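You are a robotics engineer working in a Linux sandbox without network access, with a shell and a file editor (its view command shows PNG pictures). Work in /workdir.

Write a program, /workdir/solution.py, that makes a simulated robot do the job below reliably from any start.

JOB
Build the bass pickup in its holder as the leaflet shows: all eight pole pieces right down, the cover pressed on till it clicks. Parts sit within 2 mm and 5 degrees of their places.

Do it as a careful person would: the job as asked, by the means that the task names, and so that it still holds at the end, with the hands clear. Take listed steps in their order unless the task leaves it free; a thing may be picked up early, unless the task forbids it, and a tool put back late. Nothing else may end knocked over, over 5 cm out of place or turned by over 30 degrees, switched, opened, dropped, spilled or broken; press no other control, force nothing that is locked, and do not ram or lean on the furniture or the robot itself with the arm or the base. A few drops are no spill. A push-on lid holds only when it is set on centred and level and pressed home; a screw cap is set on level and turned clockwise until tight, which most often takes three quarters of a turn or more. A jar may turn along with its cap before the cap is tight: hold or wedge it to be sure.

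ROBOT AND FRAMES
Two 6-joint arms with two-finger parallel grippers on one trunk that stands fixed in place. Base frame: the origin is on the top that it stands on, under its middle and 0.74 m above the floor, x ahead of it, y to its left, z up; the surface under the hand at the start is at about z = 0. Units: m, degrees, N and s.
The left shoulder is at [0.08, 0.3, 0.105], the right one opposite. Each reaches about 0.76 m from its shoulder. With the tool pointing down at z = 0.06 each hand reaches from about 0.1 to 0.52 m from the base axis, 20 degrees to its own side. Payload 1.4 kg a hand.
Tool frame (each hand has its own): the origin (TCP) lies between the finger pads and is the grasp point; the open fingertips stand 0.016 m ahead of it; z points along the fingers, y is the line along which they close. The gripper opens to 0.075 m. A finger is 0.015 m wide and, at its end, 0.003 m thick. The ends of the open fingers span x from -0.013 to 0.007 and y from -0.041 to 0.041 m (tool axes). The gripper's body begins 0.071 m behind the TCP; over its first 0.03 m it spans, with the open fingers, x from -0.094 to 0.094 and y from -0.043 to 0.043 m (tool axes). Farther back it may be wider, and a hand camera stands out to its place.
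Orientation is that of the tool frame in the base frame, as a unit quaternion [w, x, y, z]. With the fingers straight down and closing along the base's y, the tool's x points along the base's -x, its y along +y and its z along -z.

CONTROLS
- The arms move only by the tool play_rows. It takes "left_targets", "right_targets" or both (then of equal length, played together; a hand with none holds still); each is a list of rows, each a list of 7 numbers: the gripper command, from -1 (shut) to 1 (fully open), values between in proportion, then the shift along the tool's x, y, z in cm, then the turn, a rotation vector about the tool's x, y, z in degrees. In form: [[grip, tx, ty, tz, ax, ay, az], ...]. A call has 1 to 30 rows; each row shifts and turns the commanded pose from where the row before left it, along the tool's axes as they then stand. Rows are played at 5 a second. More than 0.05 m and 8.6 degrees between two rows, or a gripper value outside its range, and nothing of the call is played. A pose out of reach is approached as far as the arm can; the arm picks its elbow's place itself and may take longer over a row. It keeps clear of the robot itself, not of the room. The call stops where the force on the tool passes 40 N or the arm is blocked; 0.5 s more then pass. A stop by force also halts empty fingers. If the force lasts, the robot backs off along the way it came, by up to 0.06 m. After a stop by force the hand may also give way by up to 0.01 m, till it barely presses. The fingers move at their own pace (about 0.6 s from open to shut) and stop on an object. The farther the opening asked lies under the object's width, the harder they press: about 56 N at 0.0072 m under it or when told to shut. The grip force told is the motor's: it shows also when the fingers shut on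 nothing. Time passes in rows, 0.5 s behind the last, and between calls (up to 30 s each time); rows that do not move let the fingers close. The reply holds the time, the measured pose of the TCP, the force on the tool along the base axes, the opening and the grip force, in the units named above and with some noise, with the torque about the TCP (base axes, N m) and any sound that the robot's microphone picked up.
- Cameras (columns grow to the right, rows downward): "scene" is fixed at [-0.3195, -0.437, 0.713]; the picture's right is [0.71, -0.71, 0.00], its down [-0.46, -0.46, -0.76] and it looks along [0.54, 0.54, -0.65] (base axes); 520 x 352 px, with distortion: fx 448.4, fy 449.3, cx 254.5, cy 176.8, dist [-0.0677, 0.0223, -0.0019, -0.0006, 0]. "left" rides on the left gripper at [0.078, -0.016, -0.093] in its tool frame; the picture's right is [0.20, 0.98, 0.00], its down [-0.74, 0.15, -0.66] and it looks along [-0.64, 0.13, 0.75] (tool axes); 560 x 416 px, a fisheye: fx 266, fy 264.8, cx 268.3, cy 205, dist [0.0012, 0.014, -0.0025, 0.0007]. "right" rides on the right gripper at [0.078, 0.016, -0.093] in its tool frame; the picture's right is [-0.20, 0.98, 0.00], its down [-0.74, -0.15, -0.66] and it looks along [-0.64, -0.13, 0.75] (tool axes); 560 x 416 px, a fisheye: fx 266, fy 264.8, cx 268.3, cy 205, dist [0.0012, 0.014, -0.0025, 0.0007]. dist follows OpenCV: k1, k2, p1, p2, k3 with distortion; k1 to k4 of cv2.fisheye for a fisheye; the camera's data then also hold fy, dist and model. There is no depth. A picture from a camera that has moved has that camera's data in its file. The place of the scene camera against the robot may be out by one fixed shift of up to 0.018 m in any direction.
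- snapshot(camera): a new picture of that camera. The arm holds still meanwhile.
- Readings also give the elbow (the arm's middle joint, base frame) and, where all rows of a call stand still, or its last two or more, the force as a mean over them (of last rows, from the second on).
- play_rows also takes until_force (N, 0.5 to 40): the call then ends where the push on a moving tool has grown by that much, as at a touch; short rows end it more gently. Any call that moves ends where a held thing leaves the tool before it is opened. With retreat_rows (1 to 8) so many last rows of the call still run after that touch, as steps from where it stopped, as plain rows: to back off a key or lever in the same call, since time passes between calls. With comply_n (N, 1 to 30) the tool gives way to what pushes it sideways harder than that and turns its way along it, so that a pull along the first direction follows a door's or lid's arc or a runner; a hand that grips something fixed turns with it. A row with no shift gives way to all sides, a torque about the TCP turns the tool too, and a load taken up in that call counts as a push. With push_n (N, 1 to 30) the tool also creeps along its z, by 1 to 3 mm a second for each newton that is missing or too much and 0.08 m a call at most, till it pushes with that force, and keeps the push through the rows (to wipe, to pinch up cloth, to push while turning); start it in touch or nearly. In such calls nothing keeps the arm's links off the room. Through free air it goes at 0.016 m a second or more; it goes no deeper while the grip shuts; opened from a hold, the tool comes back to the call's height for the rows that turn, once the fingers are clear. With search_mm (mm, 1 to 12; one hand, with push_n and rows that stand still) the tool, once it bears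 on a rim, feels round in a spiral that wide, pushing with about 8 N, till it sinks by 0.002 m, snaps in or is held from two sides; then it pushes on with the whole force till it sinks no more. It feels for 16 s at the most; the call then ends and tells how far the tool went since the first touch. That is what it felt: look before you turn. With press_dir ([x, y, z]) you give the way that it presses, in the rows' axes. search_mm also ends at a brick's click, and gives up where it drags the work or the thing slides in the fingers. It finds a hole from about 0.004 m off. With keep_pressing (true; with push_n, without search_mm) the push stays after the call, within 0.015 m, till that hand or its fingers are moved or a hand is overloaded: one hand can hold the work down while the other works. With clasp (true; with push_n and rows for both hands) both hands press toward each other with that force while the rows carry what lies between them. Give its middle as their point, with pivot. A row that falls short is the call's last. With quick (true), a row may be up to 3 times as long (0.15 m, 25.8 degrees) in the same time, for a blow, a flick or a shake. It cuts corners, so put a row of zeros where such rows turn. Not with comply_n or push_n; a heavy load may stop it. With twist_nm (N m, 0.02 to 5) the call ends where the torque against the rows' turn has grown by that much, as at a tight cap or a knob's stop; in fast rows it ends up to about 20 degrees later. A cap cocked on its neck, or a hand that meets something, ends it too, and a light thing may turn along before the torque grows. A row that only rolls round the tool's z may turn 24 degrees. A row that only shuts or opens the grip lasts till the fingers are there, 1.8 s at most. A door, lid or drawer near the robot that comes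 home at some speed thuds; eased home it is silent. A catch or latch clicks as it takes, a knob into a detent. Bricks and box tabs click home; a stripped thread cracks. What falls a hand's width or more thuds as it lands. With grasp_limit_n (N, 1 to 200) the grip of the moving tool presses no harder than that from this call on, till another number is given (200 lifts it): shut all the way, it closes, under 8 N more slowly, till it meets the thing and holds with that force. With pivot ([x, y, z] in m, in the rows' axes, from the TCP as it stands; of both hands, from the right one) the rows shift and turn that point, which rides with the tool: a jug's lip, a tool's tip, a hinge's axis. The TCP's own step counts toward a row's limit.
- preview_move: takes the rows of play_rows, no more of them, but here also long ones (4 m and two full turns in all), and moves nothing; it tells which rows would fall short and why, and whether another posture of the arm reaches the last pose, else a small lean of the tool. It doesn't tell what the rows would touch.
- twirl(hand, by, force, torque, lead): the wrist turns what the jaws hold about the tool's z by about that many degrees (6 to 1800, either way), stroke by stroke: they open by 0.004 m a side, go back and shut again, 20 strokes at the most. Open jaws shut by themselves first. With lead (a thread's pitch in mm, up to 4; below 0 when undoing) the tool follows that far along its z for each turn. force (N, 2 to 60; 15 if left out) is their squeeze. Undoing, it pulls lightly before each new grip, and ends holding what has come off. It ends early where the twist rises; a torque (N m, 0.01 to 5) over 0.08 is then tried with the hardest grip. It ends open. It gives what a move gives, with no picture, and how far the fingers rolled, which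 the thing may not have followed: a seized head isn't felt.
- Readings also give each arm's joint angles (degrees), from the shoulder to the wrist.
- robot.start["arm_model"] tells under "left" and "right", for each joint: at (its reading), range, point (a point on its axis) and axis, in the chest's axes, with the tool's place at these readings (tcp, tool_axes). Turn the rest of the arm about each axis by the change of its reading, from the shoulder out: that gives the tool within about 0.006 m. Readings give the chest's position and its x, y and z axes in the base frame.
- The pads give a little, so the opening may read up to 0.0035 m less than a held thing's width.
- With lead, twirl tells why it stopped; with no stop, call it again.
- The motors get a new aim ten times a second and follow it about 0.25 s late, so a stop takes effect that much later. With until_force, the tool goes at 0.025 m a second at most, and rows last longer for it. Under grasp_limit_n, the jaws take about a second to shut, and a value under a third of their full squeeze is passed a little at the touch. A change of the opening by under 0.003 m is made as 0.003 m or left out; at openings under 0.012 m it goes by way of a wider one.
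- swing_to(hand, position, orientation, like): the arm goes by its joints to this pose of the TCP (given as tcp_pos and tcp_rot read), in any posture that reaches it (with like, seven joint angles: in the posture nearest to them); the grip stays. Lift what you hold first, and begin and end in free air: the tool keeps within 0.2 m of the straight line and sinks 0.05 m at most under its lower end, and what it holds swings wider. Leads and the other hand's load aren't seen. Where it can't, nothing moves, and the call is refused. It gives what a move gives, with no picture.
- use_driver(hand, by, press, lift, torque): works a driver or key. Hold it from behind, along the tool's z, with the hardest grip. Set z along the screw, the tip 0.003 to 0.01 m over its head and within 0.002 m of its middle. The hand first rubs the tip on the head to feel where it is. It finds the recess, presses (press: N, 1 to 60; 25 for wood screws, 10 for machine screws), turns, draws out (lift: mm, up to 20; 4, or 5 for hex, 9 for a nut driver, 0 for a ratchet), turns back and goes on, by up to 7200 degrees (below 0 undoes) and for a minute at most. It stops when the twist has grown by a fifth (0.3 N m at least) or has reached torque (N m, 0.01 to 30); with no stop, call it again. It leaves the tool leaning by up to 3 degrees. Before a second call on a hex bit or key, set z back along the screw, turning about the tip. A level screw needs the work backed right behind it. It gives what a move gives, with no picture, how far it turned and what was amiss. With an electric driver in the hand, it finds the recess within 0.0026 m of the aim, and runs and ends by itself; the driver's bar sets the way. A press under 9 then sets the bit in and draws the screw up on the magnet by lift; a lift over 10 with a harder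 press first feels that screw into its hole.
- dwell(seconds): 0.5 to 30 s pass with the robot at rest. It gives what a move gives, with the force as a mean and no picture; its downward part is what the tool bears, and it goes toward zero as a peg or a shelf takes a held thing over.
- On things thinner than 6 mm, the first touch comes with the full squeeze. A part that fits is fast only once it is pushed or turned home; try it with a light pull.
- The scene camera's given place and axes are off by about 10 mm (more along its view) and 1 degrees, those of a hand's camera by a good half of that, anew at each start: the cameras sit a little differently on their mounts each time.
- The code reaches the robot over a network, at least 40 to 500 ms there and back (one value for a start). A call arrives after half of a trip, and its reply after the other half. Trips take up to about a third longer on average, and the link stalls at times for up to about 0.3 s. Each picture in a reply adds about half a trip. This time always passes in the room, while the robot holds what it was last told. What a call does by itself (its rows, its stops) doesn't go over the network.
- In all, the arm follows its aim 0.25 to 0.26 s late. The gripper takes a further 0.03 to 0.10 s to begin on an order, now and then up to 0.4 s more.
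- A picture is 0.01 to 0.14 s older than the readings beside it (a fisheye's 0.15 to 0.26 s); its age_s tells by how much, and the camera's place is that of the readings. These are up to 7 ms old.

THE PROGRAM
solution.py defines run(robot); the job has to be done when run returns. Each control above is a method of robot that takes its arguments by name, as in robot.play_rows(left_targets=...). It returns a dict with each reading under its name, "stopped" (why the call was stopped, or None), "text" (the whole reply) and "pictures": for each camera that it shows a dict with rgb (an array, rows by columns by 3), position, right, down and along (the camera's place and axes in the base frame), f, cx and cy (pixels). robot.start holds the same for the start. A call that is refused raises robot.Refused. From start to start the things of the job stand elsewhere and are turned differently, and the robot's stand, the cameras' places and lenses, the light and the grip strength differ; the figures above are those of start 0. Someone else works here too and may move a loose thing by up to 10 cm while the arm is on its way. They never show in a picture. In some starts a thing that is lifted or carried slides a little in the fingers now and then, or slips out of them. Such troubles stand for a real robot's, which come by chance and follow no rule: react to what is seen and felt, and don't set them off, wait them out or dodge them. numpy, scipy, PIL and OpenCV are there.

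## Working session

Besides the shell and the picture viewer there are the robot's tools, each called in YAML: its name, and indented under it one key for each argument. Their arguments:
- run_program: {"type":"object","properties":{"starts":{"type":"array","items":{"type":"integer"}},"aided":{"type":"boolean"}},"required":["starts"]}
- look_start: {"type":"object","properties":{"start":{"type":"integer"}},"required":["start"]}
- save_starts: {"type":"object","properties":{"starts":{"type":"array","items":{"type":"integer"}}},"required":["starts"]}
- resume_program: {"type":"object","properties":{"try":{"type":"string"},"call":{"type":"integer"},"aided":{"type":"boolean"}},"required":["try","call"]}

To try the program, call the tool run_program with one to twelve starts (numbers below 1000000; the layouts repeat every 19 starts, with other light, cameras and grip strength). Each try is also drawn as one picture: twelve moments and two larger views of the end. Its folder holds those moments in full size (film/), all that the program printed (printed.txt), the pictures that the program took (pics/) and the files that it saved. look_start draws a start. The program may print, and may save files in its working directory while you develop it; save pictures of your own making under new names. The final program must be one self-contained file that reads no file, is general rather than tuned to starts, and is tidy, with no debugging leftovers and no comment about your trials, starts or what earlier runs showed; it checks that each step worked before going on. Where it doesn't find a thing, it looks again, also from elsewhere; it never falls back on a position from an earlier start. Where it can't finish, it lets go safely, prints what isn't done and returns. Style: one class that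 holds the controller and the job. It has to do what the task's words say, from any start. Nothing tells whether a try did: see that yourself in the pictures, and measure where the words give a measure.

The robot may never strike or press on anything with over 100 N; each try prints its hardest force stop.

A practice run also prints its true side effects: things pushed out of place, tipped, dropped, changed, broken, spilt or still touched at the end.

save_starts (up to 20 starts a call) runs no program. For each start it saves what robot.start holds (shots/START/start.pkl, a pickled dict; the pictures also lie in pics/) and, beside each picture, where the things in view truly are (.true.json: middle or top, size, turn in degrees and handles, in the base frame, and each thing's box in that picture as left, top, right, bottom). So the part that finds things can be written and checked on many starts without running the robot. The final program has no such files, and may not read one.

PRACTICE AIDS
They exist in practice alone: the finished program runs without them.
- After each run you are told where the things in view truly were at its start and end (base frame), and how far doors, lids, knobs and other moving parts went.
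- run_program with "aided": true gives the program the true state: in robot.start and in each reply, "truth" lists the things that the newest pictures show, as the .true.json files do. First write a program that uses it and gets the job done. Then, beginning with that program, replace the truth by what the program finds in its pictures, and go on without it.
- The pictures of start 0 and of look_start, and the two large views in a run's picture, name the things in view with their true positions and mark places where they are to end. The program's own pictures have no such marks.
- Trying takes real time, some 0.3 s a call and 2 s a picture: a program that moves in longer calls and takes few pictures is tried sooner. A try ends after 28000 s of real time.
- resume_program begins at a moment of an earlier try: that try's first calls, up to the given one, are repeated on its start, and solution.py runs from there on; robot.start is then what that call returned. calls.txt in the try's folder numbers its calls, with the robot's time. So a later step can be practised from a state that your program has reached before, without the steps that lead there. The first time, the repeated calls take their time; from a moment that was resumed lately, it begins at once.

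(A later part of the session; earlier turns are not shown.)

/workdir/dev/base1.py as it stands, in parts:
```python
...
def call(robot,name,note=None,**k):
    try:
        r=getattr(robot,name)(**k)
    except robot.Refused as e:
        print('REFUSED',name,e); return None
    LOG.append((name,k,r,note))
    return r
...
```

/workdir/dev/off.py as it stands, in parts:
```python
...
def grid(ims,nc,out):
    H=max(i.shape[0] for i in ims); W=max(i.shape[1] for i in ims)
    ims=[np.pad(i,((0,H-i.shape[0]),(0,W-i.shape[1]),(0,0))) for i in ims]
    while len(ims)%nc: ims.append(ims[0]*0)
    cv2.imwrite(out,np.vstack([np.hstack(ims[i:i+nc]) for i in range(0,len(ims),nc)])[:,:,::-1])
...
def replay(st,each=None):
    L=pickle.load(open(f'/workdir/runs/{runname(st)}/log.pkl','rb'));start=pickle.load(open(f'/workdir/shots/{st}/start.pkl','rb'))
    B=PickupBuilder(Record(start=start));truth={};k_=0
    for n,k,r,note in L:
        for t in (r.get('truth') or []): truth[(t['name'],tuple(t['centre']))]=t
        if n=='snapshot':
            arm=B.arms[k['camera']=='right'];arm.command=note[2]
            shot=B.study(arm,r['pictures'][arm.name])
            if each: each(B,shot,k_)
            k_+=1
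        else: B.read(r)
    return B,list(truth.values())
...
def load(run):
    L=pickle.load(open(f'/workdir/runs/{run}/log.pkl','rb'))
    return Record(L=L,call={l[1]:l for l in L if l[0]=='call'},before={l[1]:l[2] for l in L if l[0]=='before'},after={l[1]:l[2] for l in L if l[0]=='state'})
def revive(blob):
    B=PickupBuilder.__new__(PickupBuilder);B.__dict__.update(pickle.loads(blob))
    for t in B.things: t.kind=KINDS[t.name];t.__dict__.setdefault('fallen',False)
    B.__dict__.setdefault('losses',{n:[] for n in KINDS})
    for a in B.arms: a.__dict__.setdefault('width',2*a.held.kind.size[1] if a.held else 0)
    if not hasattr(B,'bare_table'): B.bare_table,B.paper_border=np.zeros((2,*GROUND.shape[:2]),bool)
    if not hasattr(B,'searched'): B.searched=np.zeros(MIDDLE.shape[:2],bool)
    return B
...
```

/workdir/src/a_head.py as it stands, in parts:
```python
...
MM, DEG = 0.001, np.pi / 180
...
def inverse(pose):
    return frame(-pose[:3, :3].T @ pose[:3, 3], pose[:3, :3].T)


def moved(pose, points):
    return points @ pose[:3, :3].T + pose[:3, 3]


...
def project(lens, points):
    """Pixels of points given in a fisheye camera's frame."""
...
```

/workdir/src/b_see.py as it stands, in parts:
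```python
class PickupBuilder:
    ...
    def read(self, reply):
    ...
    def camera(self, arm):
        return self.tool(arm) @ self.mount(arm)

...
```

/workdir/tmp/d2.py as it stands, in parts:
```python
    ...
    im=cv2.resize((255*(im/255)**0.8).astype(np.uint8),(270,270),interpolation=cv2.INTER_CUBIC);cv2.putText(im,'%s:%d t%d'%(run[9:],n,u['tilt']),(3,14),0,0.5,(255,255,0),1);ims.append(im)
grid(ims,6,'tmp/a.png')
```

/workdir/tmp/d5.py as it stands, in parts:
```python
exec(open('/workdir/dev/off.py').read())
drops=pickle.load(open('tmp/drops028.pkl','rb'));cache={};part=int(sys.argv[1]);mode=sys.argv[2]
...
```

run_program:
  starts: [0,2,3,6,8,11]
  aided: true

```text
start 0: the program ran to its end; ended at 717 s after 318 calls; force stops 0; side effects: none; picture: runs/030_start0/film.png
truly, at the start (base frame, m): pickup baseplate middle [0.235, 0.295, 0.023], turned -91.0 degrees; pickup coil middle [0.364, 0.169, 0.007], turned 85.0 degrees; pickup coil middle [0.108, 0.126, 0.007], turned -102.0 degrees; pole piece middle [0.193, -0.04, 0.011], turned 88.0 degrees; pole piece middle [0.168, -0.002, 0.011], turned -46.0 degrees; pole piece middle [0.207, -0.166, 0.015], turned -88.0 degrees; pole piece middle [0.097, -0.164, 0.011], turned 66.0 degrees; pole piece middle [0.372, 0.062, 0.011], turned 72.0 degrees; pole piece middle [0.25, -0.128, 0.015], turned -88.0 degrees; pole piece middle [0.355, -0.028, 0.011], turned 70.0 degrees; pole piece middle [0.253, -0.2, 0.015], turned -88.0 degrees; pickup cover middle [0.361, -0.147, 0.009], turned -93.0 degrees; plate rest middle [0.235, 0.295, 0.009], turned -91.0 degrees; pole block middle [0.229, -0.147, 0.006], turned -88.0 degrees; leaflet middle [0.515, -0.021, 0.133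], turned -88.0 degrees
truly, at the end (base frame, m): pickup baseplate middle [0.262, 0.075, 0.027], turned -90.0 degrees; pickup coil middle [0.249, 0.075, 0.032], turned -90.0 degrees; pickup cover middle [0.267, 0.075, 0.042], turned -89.0 degrees; plate rest middle [0.235, 0.295, 0.009], turned -91.0 degrees; pole block middle [0.233, -0.144, 0.006], turned -87.0 degrees
Going on after a setback: a part slipped out of the fingers.
Giving up: no cover was found within reach. Not done: 1 x cover, the cover's click.

start 2: the program ran to its end; ended at 1004 s after 430 calls; force stops 0; side effects: none; picture: runs/030_start2/film.png
truly, at the start (base frame, m): pickup baseplate middle [0.197, 0.218, 0.023], turned -112.0 degrees; pickup coil middle [0.4, 0.178, 0.007], turned -46.0 degrees; pickup coil middle [0.416, 0.016, 0.007], turned -92.0 degrees; pole piece middle [0.211, -0.093, 0.011], turned 28.0 degrees; pole piece middle [0.173, -0.027, 0.011], turned -35.0 degrees; pole piece middle [0.208, -0.207, 0.011], turned 153.0 degrees; pole piece middle [0.319, -0.319, 0.011], turned -43.0 degrees; pole piece middle [0.319, -0.126, 0.015], turned -90.0 degrees; pole piece middle [0.319, -0.162, 0.015], turned -90.0 degrees; pole piece middle [0.368, -0.23, 0.011], turned -91.0 degrees; pole piece middle [0.235, -0.174, 0.011], turned 82.0 degrees; pickup cover middle [0.418, -0.189, 0.009], turned -93.0 degrees; pole block middle [0.297, -0.18, 0.006], turned -90.0 degrees; plate rest middle [0.197, 0.218, 0.009], turned -112.0 degrees; leaflet middle [0.599, -0.06, 0.133], turned -81.0 degrees
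truly, at the end (base frame, m): pickup baseplate middle [0.312, 0.025, 0.027], turned -90.0 degrees; pickup coil middle [0.301, 0.025, 0.032], turned -90.0 degrees; pickup cover middle [0.313, 0.024, 0.04], turned -90.0 degrees; plate rest middle [0.197, 0.218, 0.009], turned -112.0 degrees; pole block middle [0.299, -0.179, 0.006], turned -91.0 degrees
Going on after a setback: the fingers did not get round the coil.
Going on after a setback: the coil is gone.
Going on after a setback: the fingers did not get round the coil.
Going on after a setback: a part slipped out of the fingers.
Going on after a setback: a part slipped out of the fingers.
Going on after a setback: a part slipped out of the fingers.
Going on after a setback: the cover is not right down in its seat.
Giving up: no cover was found within reach. Not done: 1 x cover, the cover's click.

start 3: the program ran to its end; ended at 174 s after 63 calls; force stops 0; side effects: none; picture: runs/030_start3/film.png
truly, at the start (base frame, m): pickup baseplate middle [0.184, 0.355, 0.023], turned -81.0 degrees; pickup coil middle [0.443, 0.218, 0.007], turned -90.0 degrees; pickup coil middle [0.181, 0.186, 0.007], turned 19.0 degrees; pole piece middle [0.299, 0.115, 0.011], turned -152.0 degrees; pole piece middle [0.187, 0.131, 0.011], turned 52.0 degrees; pole piece middle [0.223, 0.009, 0.011], turned -146.0 degrees; pole piece middle [0.087, 0.006, 0.011], turned -166.0 degrees; pole piece middle [0.227, 0.139, 0.011], turned 63.0 degrees; pole piece middle [0.319, 0.038, 0.015], turned -90.0 degrees; pole piece middle [0.46, 0.099, 0.011], turned -80.0 degrees; pole piece middle [0.319, -0.034, 0.015], turned -90.0 degrees; pickup cover middle [0.44, 0.001, 0.009], turned -109.0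 degrees; leaflet middle [0.606, 0.161, 0.133], turned -89.0 degrees; plate rest middle [0.184, 0.355, 0.009], turned -81.0 degrees; pole block middle [0.297, 0.02, 0.006], turned -90.0 degrees
truly, at the end (base frame, m): pickup baseplate middle [0.184, 0.355, 0.023], turned -81.0 degrees; pickup coil middle [0.443, 0.218, 0.007], turned -90.0 degrees; pickup coil middle [0.181, 0.186, 0.007], turned 19.0 degrees; pole piece middle [0.299, 0.115, 0.011], turned -152.0 degrees; pole piece middle [0.187, 0.131, 0.011], turned 52.0 degrees; pole piece middle [0.223, 0.009, 0.011], turned -146.0 degrees; pole piece middle [0.087, 0.006, 0.011], turned -166.0 degrees; pole piece middle [0.227, 0.139, 0.011], turned 63.0 degrees; pole piece middle [0.319, 0.038, 0.015], turned -90.0 degrees; pole piece middle [0.46, 0.099, 0.011], turned -80.0 degrees; plate rest middle [0.184, 0.355, 0.009], turned -81.0 degrees; pole block middle [0.297, 0.02, 0.006], turned -90.0 degrees; leaflet middle [0.606, 0.161, 0.133], turned -89.0 degrees
Giving up: no plate was found within reach. Not done: 1 x plate, 2 x coil, 8 x pole, 1 x cover, the cover's click.

start 6: the program ran to its end; ended at 944 s after 378 calls; force stops 0; side effects: none; picture: runs/030_start6/film.png
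truly, at the start (base frame, m): pickup baseplate middle [0.198, 0.212, 0.023], turned -82.0 degrees; pickup coil middle [0.152, 0.052, 0.007], turned 23.0 degrees; pickup coil middle [0.401, 0.152, 0.007], turned 3.0 degrees; pole piece middle [0.207, -0.109, 0.011], turned 25.0 degrees; pole piece middle [0.17, -0.176, 0.011], turned 133.0 degrees; pole piece middle [0.269, -0.222, 0.015], turned -94.0 degrees; pole piece middle [0.329, -0.319, 0.011], turned 96.0 degrees; pole piece middle [0.317, -0.153, 0.015], turned -94.0 degrees; pole piece middle [0.44, -0.044, 0.011], turned -12.0 degrees; pole piece middle [0.326, -0.102, 0.011], turned 60.0 degrees; pole piece middle [0.31, -0.261, 0.015], turned -94.0 degrees; pickup cover middle [0.42, -0.142, 0.009], turned -93.0 degrees; pole block middle [0.292, -0.205, 0.006], turned -94.0 degrees; plate rest middle [0.198, 0.212, 0.009], turned -82.0 degrees; leaflet middle [0.605, 0.027, 0.133], turned -85.0 degrees
truly, at the end (base frame, m): pickup baseplate middle [0.312, 0.025, 0.027], turned -90.0 degrees; pickup coil middle [0.3, 0.024, 0.032], turned 90.0 degrees; pickup coil middle [0.324, 0.024, 0.032], turned -90.0 degrees; pole piece middle [0.3, -0.004, 0.036], turned -18.0 degrees; pole piece middle [0.3, 0.034, 0.036], turned 177.0 degrees; pole piece middle [0.324, 0.034, 0.036], turned -104.0 degrees; pole piece middle [0.3, 0.053, 0.036], turned 150.0 degrees; pole piece middle [0.324, 0.015, 0.036], turned -33.0 degrees; pole piece middle [0.324, -0.004, 0.036], turned -34.0 degrees; pole piece middle [0.3, 0.015, 0.036], turned 78.0 degrees; pole piece middle [0.324, 0.053, 0.036], turned -11.0 degrees; pickup cover middle [0.312, 0.025, 0.034], turned -90.0 degrees; plate rest middle [0.198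, 0.212, 0.009], turned -82.0 degrees; pole block middle [0.295, -0.203, 0.006], turned -93.0 degrees
Going on after a setback: a part slipped out of the fingers.
Going on after a setback: a part slipped out of the fingers.
Going on after a setback: a coil had to be set down elsewhere first.
Going on after a setback: a part slipped out of the fingers.
Going on after a setback: a coil had to be set down elsewhere first.
Going on after a setback: a part slipped out of the fingers.
Going on after a setback: a pole had to be set down elsewhere first.
Done: all parts are seated and the cover has clicked.

start 8: the program ran to its end; ended at 756 s after 345 calls; force stops 0; side effects: none; picture: runs/030_start8/film.png
truly, at the start (base frame, m): pickup baseplate middle [0.399, 0.248, 0.023], turned -65.0 degrees; pickup coil middle [0.217, 0.107, 0.007], turned 28.0 degrees; pickup coil middle [0.267, 0.224, 0.007], turned -171.0 degrees; pole piece middle [0.317, -0.235, 0.011], turned 135.0 degrees; pole piece middle [0.319, -0.076, 0.015], turned -90.0 degrees; pole piece middle [0.319, -0.148, 0.015], turned -90.0 degrees; pole piece middle [0.319, -0.184, 0.015], turned -90.0 degrees; pickup cover middle [0.415, -0.167, 0.009], turned -90.0 degrees; plate rest middle [0.399, 0.248, 0.009], turned -65.0 degrees; pole block middle [0.297, -0.13, 0.006], turned -90.0 degrees; leaflet middle [0.589, -0.015, 0.133], turned -96.0 degrees
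truly, at the end (base frame, m): pickup baseplate middle [0.312, 0.075, 0.027], turned -90.0 degrees; pole piece middle [0.3, 0.104, 0.036], turned -84.0 degrees; pole piece middle [0.3, 0.066, 0.036], turned 18.0 degrees; pole piece middle [0.324, 0.047, 0.036], turned -32.0 degrees; pole piece middle [0.3, 0.085, 0.036], turned -160.0 degrees; pole piece middle [0.324, 0.104, 0.036], turned -34.0 degrees; pole piece middle [0.3, 0.047, 0.036], turned 167.0 degrees; pole piece middle [0.324, 0.085, 0.036], turned 150.0 degrees; pole piece middle [0.324, 0.066, 0.036], turned -15.0 degrees; pickup cover middle [0.312, 0.075, 0.034], turned -90.0 degrees; plate rest middle [0.399, 0.248, 0.009], turned -65.0 degrees; pole block middle [0.299, -0.13, 0.006], turned -89.0 degrees
Going on after a setback: a part slipped out of the fingers.
Going on after a setback: the plate is gone.
Going on after a setback: the coil is gone.
Going on after a setback: a part slipped out of the fingers.
Going on after a setback: a pole had to be set down elsewhere first.
Going on after a setback: a move was cut short.
Done: all parts are seated and the cover has clicked.

start 11: the program ran to its end; ended at 683 s after 302 calls; force stops 0; side effects: none; picture: runs/030_start11/film.png
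truly, at the start (base frame, m): pickup baseplate middle [0.268, 0.247, 0.023], turned -67.0 degrees; pickup coil middle [0.359, 0.21, 0.007], turned 104.0 degrees; pickup coil middle [0.432, 0.284, 0.007], turned -86.0 degrees; pole piece middle [0.319, -0.076, 0.015], turned -90.0 degrees; pole piece middle [0.368, -0.065, 0.011], turned 145.0 degrees; pole piece middle [0.319, -0.148, 0.015], turned -90.0 degrees; pole piece middle [0.316, -0.299, 0.011], turned -75.0 degrees; pickup cover middle [0.402, -0.167, 0.009], turned -93.0 degrees; plate rest middle [0.268, 0.247, 0.009], turned -67.0 degrees; pole block middle [0.297, -0.13, 0.006], turned -90.0 degrees; leaflet middle [0.606, 0.053, 0.133], turned -85.0 degrees
truly, at the end (base frame, m): pickup baseplate middle [0.312, 0.075, 0.027], turned -90.0 degrees; pickup coil middle [0.299, 0.074, 0.032], turned 90.0 degrees; pickup coil middle [0.323, 0.074, 0.032], turned -90.0 degrees; pole piece middle [0.299, 0.103, 0.036], turned -12.0 degrees; pole piece middle [0.299, 0.046, 0.036], turned 127.0 degrees; pole piece middle [0.299, 0.065, 0.036], turned 148.0 degrees; pole piece middle [0.323, 0.046, 0.036], turned -163.0 degrees; pole piece middle [0.323, 0.084, 0.036], turned -31.0 degrees; pole piece middle [0.323, 0.103, 0.036], turned -66.0 degrees; pole piece middle [0.323, 0.065, 0.036], turned -34.0 degrees; pole piece middle [0.299, 0.084, 0.036], turned -16.0 degrees; pickup cover middle [0.312, 0.075, 0.034], turned -90.0 degrees; plate rest middle [0.268, 0.247, 0.009], turned -67.0 degrees; pole block middle [0.298, -0.131, 0.006], turned -90.0 degrees
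Going on after a setback: a part slipped out of the fingers.
Going on after a setback: a pole had to be set down elsewhere first.
Done: all parts are seated and the cover has clicked.
```

```bash
cd /workdir && python3 dev/stat.py 030 | cut -c1-260; python3 tmp/pl3.py 1 2>&1 | tail -3 | cut -c1-200; grep -v "settle\|nudge" runs/030_start3/log.txt | head -14 | cut -c1-160
```

```text
0 plaL coiL coiL polL polL polL polL polR polR polR polR !!231LOST ['pole'] covR~INJ<250 slip> 
    F260 cover 0.516 [266.28 75.89 43.93] tilt 18 err [-0.72 1.89 1.93] true tilt 14T@32(9.0) !!317 GIVE UP no cover was found within reach  50.947 pics 78
2 plaL coiL coiL<69 the fingers did not get round the coil> coiR<74 the coil is gone> !!74LOST ['coil'] coiL<85 the fingers did not get round the coil> coiL polLT(-0.5) polR polR polR~INJ<185 slip> 
    F195 pole 0.429 [295.03 38.74 43.44] tilt 77 err [-0.97 0.74 -0.56] true tilt 82T(1.5) polR polR polRT(-0.2) polR covR~INJ<299 slip> 
    F309 cover 0.712 [311.73 23.42 39.04] tilt 9 err [-1.27 -0.58 -1.96] true tilt 9 covL~INJ<321 slip> covRT@32(5.0)<362 the cover is not right down in its seat> 
    F371 cover 0.615 [311.71 23.84 39.11] tilt 9 err [-2.29 -0.16 -0.89] true tilt 7T@32(4.0) !!429 GIVE UP no cover was found within reach  75.075 pics 100
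3 !! 62 GIVE UP no plate was found within reach  14.710 pics 28
6 plaL coiL{49  stopped in row 6 (left hand):}<50 slip> coiL~INJ<63 slip> 
    F 72 coil 0.758 [310.27 11.03 32.84] tilt 9 err [ 0.27 0.03 -0.16] true tilt 179 coiR<88 a coil set down> coiR~INJ<104 slip> 
    F114 coil 0.826 [300.41 25.99 32.87] tilt 3 err [0.41 0.99 0.87] true tilt 180 coiL<126 a coil set down> coiL coiL polR polR~INJ<194 slip> 
    F204 pole 0.562 [305.39 33.96 48.77] tilt 3 err [ 0.39 -0.04 -1.23] true tilt 0 polL<218 a pole set down> polL polR polR polR polR polR polRT(-0.0) covR@21  69.826 pics 81
8 plaL~INJ<28 slip> plaL<32 the plate is gone> plaL coiL<59 the coil is gone> !!59LOST ['coil'] coiL coiL polL polLT(0.3) polL polR polR !!196LOST ['pole'] polL polR polR~INJ<244 slip> 
    F254 pole 0.706 [461.95 29.09 3.57] tilt 84 err [-1.05 0.09 -1.43] true tilt 90 polL<277 a pole set down> polL covR~INJ<312 a move was cut short> covL@21  47.739 pics 74
11 plaL coiL coiL polL polLT(-0.4) polL polR polR~INJ<166 slip> 
    F174 pole 0.675 [377.03 -56.16 3.42] tilt 85 err [-0.97 -0.16 -1.58] true tilt 90 polR<189 a pole set down> polL polR polRT(-0.3) polL covR@21  43.194 pics 65
  File "src", line 1584, in choose
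  File "src", line 1578, in standing
AttributeError: 'types.SimpleNamespace' object has no attribute 'fallen'
  4    look right  
  6    look right  
  8    look right  
 10    look right  
 13    look left  
 15    look left  
 17    look left  
 19    look left  
 19 survey ['cover', 'block', 'pole', 'pole', 'holder', 'pole', 'pole', 'pole', 'coil', 'coil', 'pole', 'pole', 'pole']
 19 CHECKPOINT
 21    look left  
 24    look right  
 27    look left  
 29    look left  
```

```bash
cd /workdir && sed -i 's/for t in B.things: t.kind=KINDS\[t.name\]/for t in B.things: t.kind=KINDS[t.name];t.fallen=False/' tmp/pl3.py && cat > tmp/v1.py <<'E'
exec(open('/workdir/dev/off.py').read())
ims=[]
for spec in sys.argv[1:]:
    run,ns,xyz=spec.split(':');R=load(run);p=np.array([float(x) for x in xyz.split(',')[:3]])*MM;h=int(xyz.split(',')[3])
    for n in ns.split(','):
        n=int(n);B=revive(R.after[n]);k,r=R.call[n][3:5];arm=B.arms[k['camera']=='right'];pic=r['pictures'][arm.name]
        c=project(pic,moved(inverse(B.camera(arm)),p)).round().astype(int).clip(0,(559,415))
        im=np.pad(np.asarray(pic['rgb'],np.uint8),((h,h),(h,h),(0,0)))[c[1]:c[1]+2*h,c[0]:c[0]+2*h];im=cv2.resize(im,(300,300),interpolation=cv2.INTER_CUBIC)[::-1,::-1].copy()
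        cv2.putText(im,'%s %d'%(run[4:],n),(2,12),0,.45,(255,255,0),1);ims.append(im)
grid(ims,4,'tmp/a.png')
E
for r in 0:250:261 2:185:196 6:50:73 3:0:20; do IFS=: read s a b <<< $r; awk -v a=$a -v b=$b '$1>=a && $1<=b && $2=="look"{printf "%s,",$1}END{print ""}' runs/030_start$s/log.txt; done
```

```text
254,256,258,260,
188,190,192,195,
52,54,65,67,69,72,
4,6,8,10,13,15,17,19,
```

```bash
cd /workdir && python3 tmp/v1.py 030_start0:254,256,258,260:267,75,45,80 030_start2:188,190,192,195:296,38,44,45 030_start6:52,65,67,69:305,15,35,75 030_start3:13,15,17,19:184,355,20,130; grep -n "^ *\(4[6-9]\|5[0-4]\) " runs/030_start6/log.txt | grep -v "settle\|nudge" | cut -c1-200
```

```text
41: 46      lower 1.257
42: 46 lowered, left 1.257
43: 47 in hand [ 0.73  0.08 19.72] [-0.01  5.31 -0.79] opening 0.022
44: 49    >> stopped in row 6 (left hand): the held thing left the tool; the commanded pose is now the measured one
45: 49    STOP stopped in row 6 (left hand): the held thing left the tool; the commanded pose is now the measured one
46: 50 SETBACK a part slipped out of the fingers
47: 50 CHECKPOINT
48: 52    look left +pla:1.00/1 [T-E [ 0.29 -0.33 -0.22] tilt 0/0.2] 
49: 52 === fill coil left lean 5.000 cost 1.804 [ 0.15  0.05 -0.  ] [0.3  0.03 0.02]
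50: 54    look left [T-E [ 0.21 -0.36 -0.21] tilt 0/0.2] 
```

View /workdir/tmp/a.png

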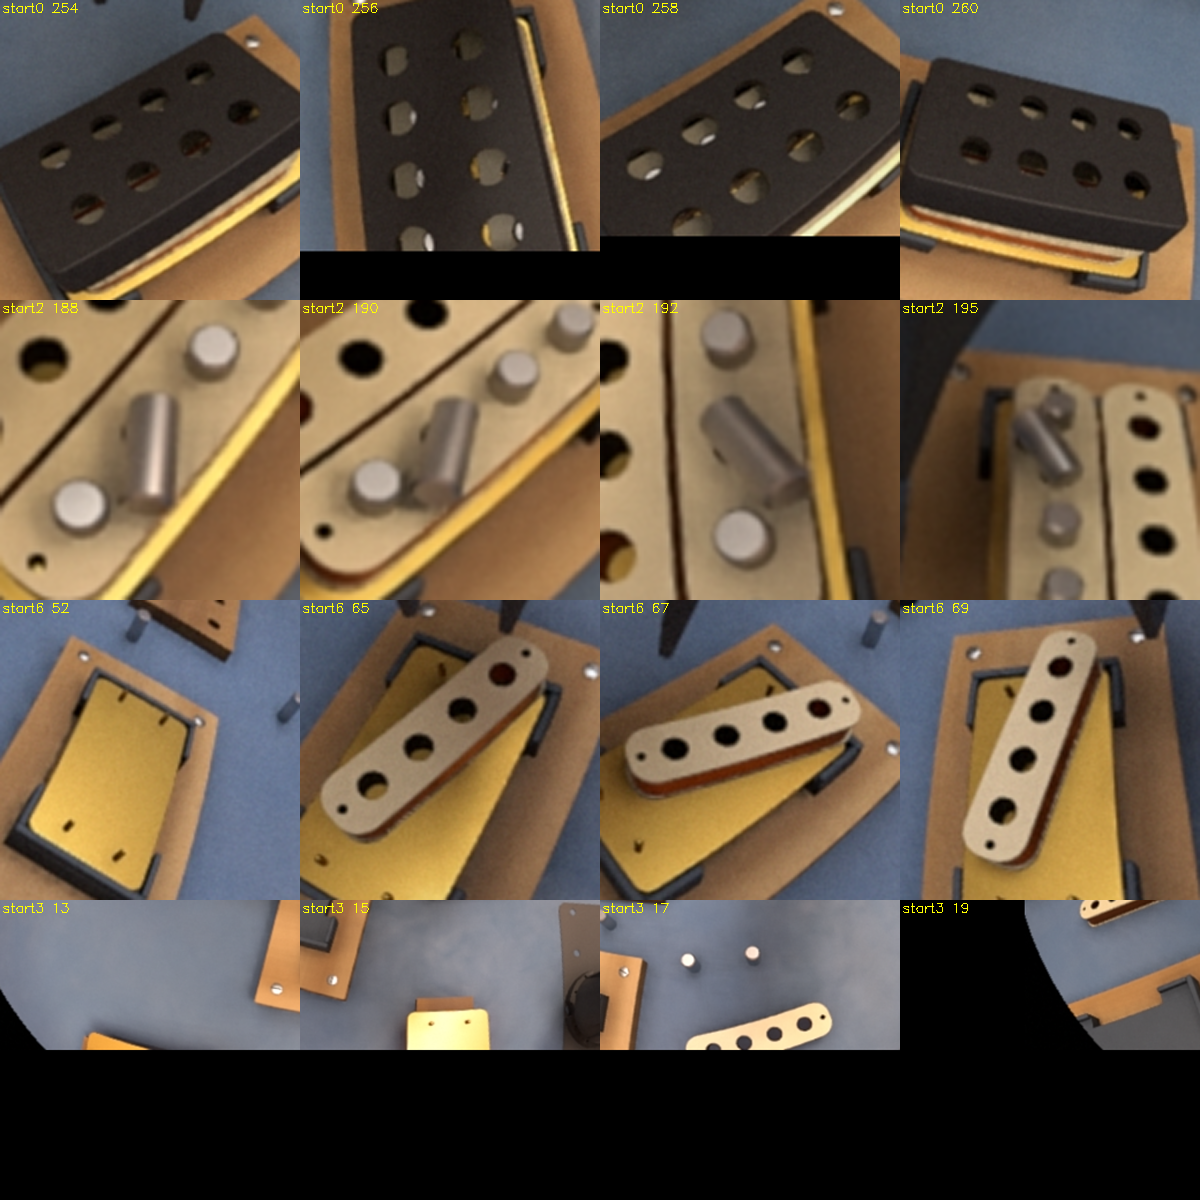

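```bash
cd /workdir; wc -l src/*.py; ls runs | tail -8; cat dev/build.py
```

```text
   629 src/a_head.py
   585 src/b_see.py
   299 src/c_move.py
   496 src/d_job.py
  2009 total
029_start86
029_start87
030_start0
030_start11
030_start2
030_start3
030_start6
030_start8
import sys,re
parts=[open(f'/workdir/src/{f}.py').read() for f in ('a_head','b_see','c_move','d_job')]
s=''.join(parts)
if sys.argv[1]=='final':
    s='\n'.join(l for l in s.split('\n') if not l.strip().startswith('dbg(') and not l.endswith('#D'))
else:
    resume=sys.argv[2] if len(sys.argv)>2 and sys.argv[2]!='-' else None
    if resume: resume='/workdir/runs/'+resume
    extra=open(sys.argv[3]).read() if len(sys.argv)>3 else ''
    s+=open('/workdir/dev/hooks.py').read()+f'RESUME={resume!r}\nENTRY={"experiment(B)" if extra else "B.work()"!r}\n'+extra
compile(s,'solution','exec');open('/workdir/solution.py','w').write(s);print('built',len(s.split('\n')),'lines')
```

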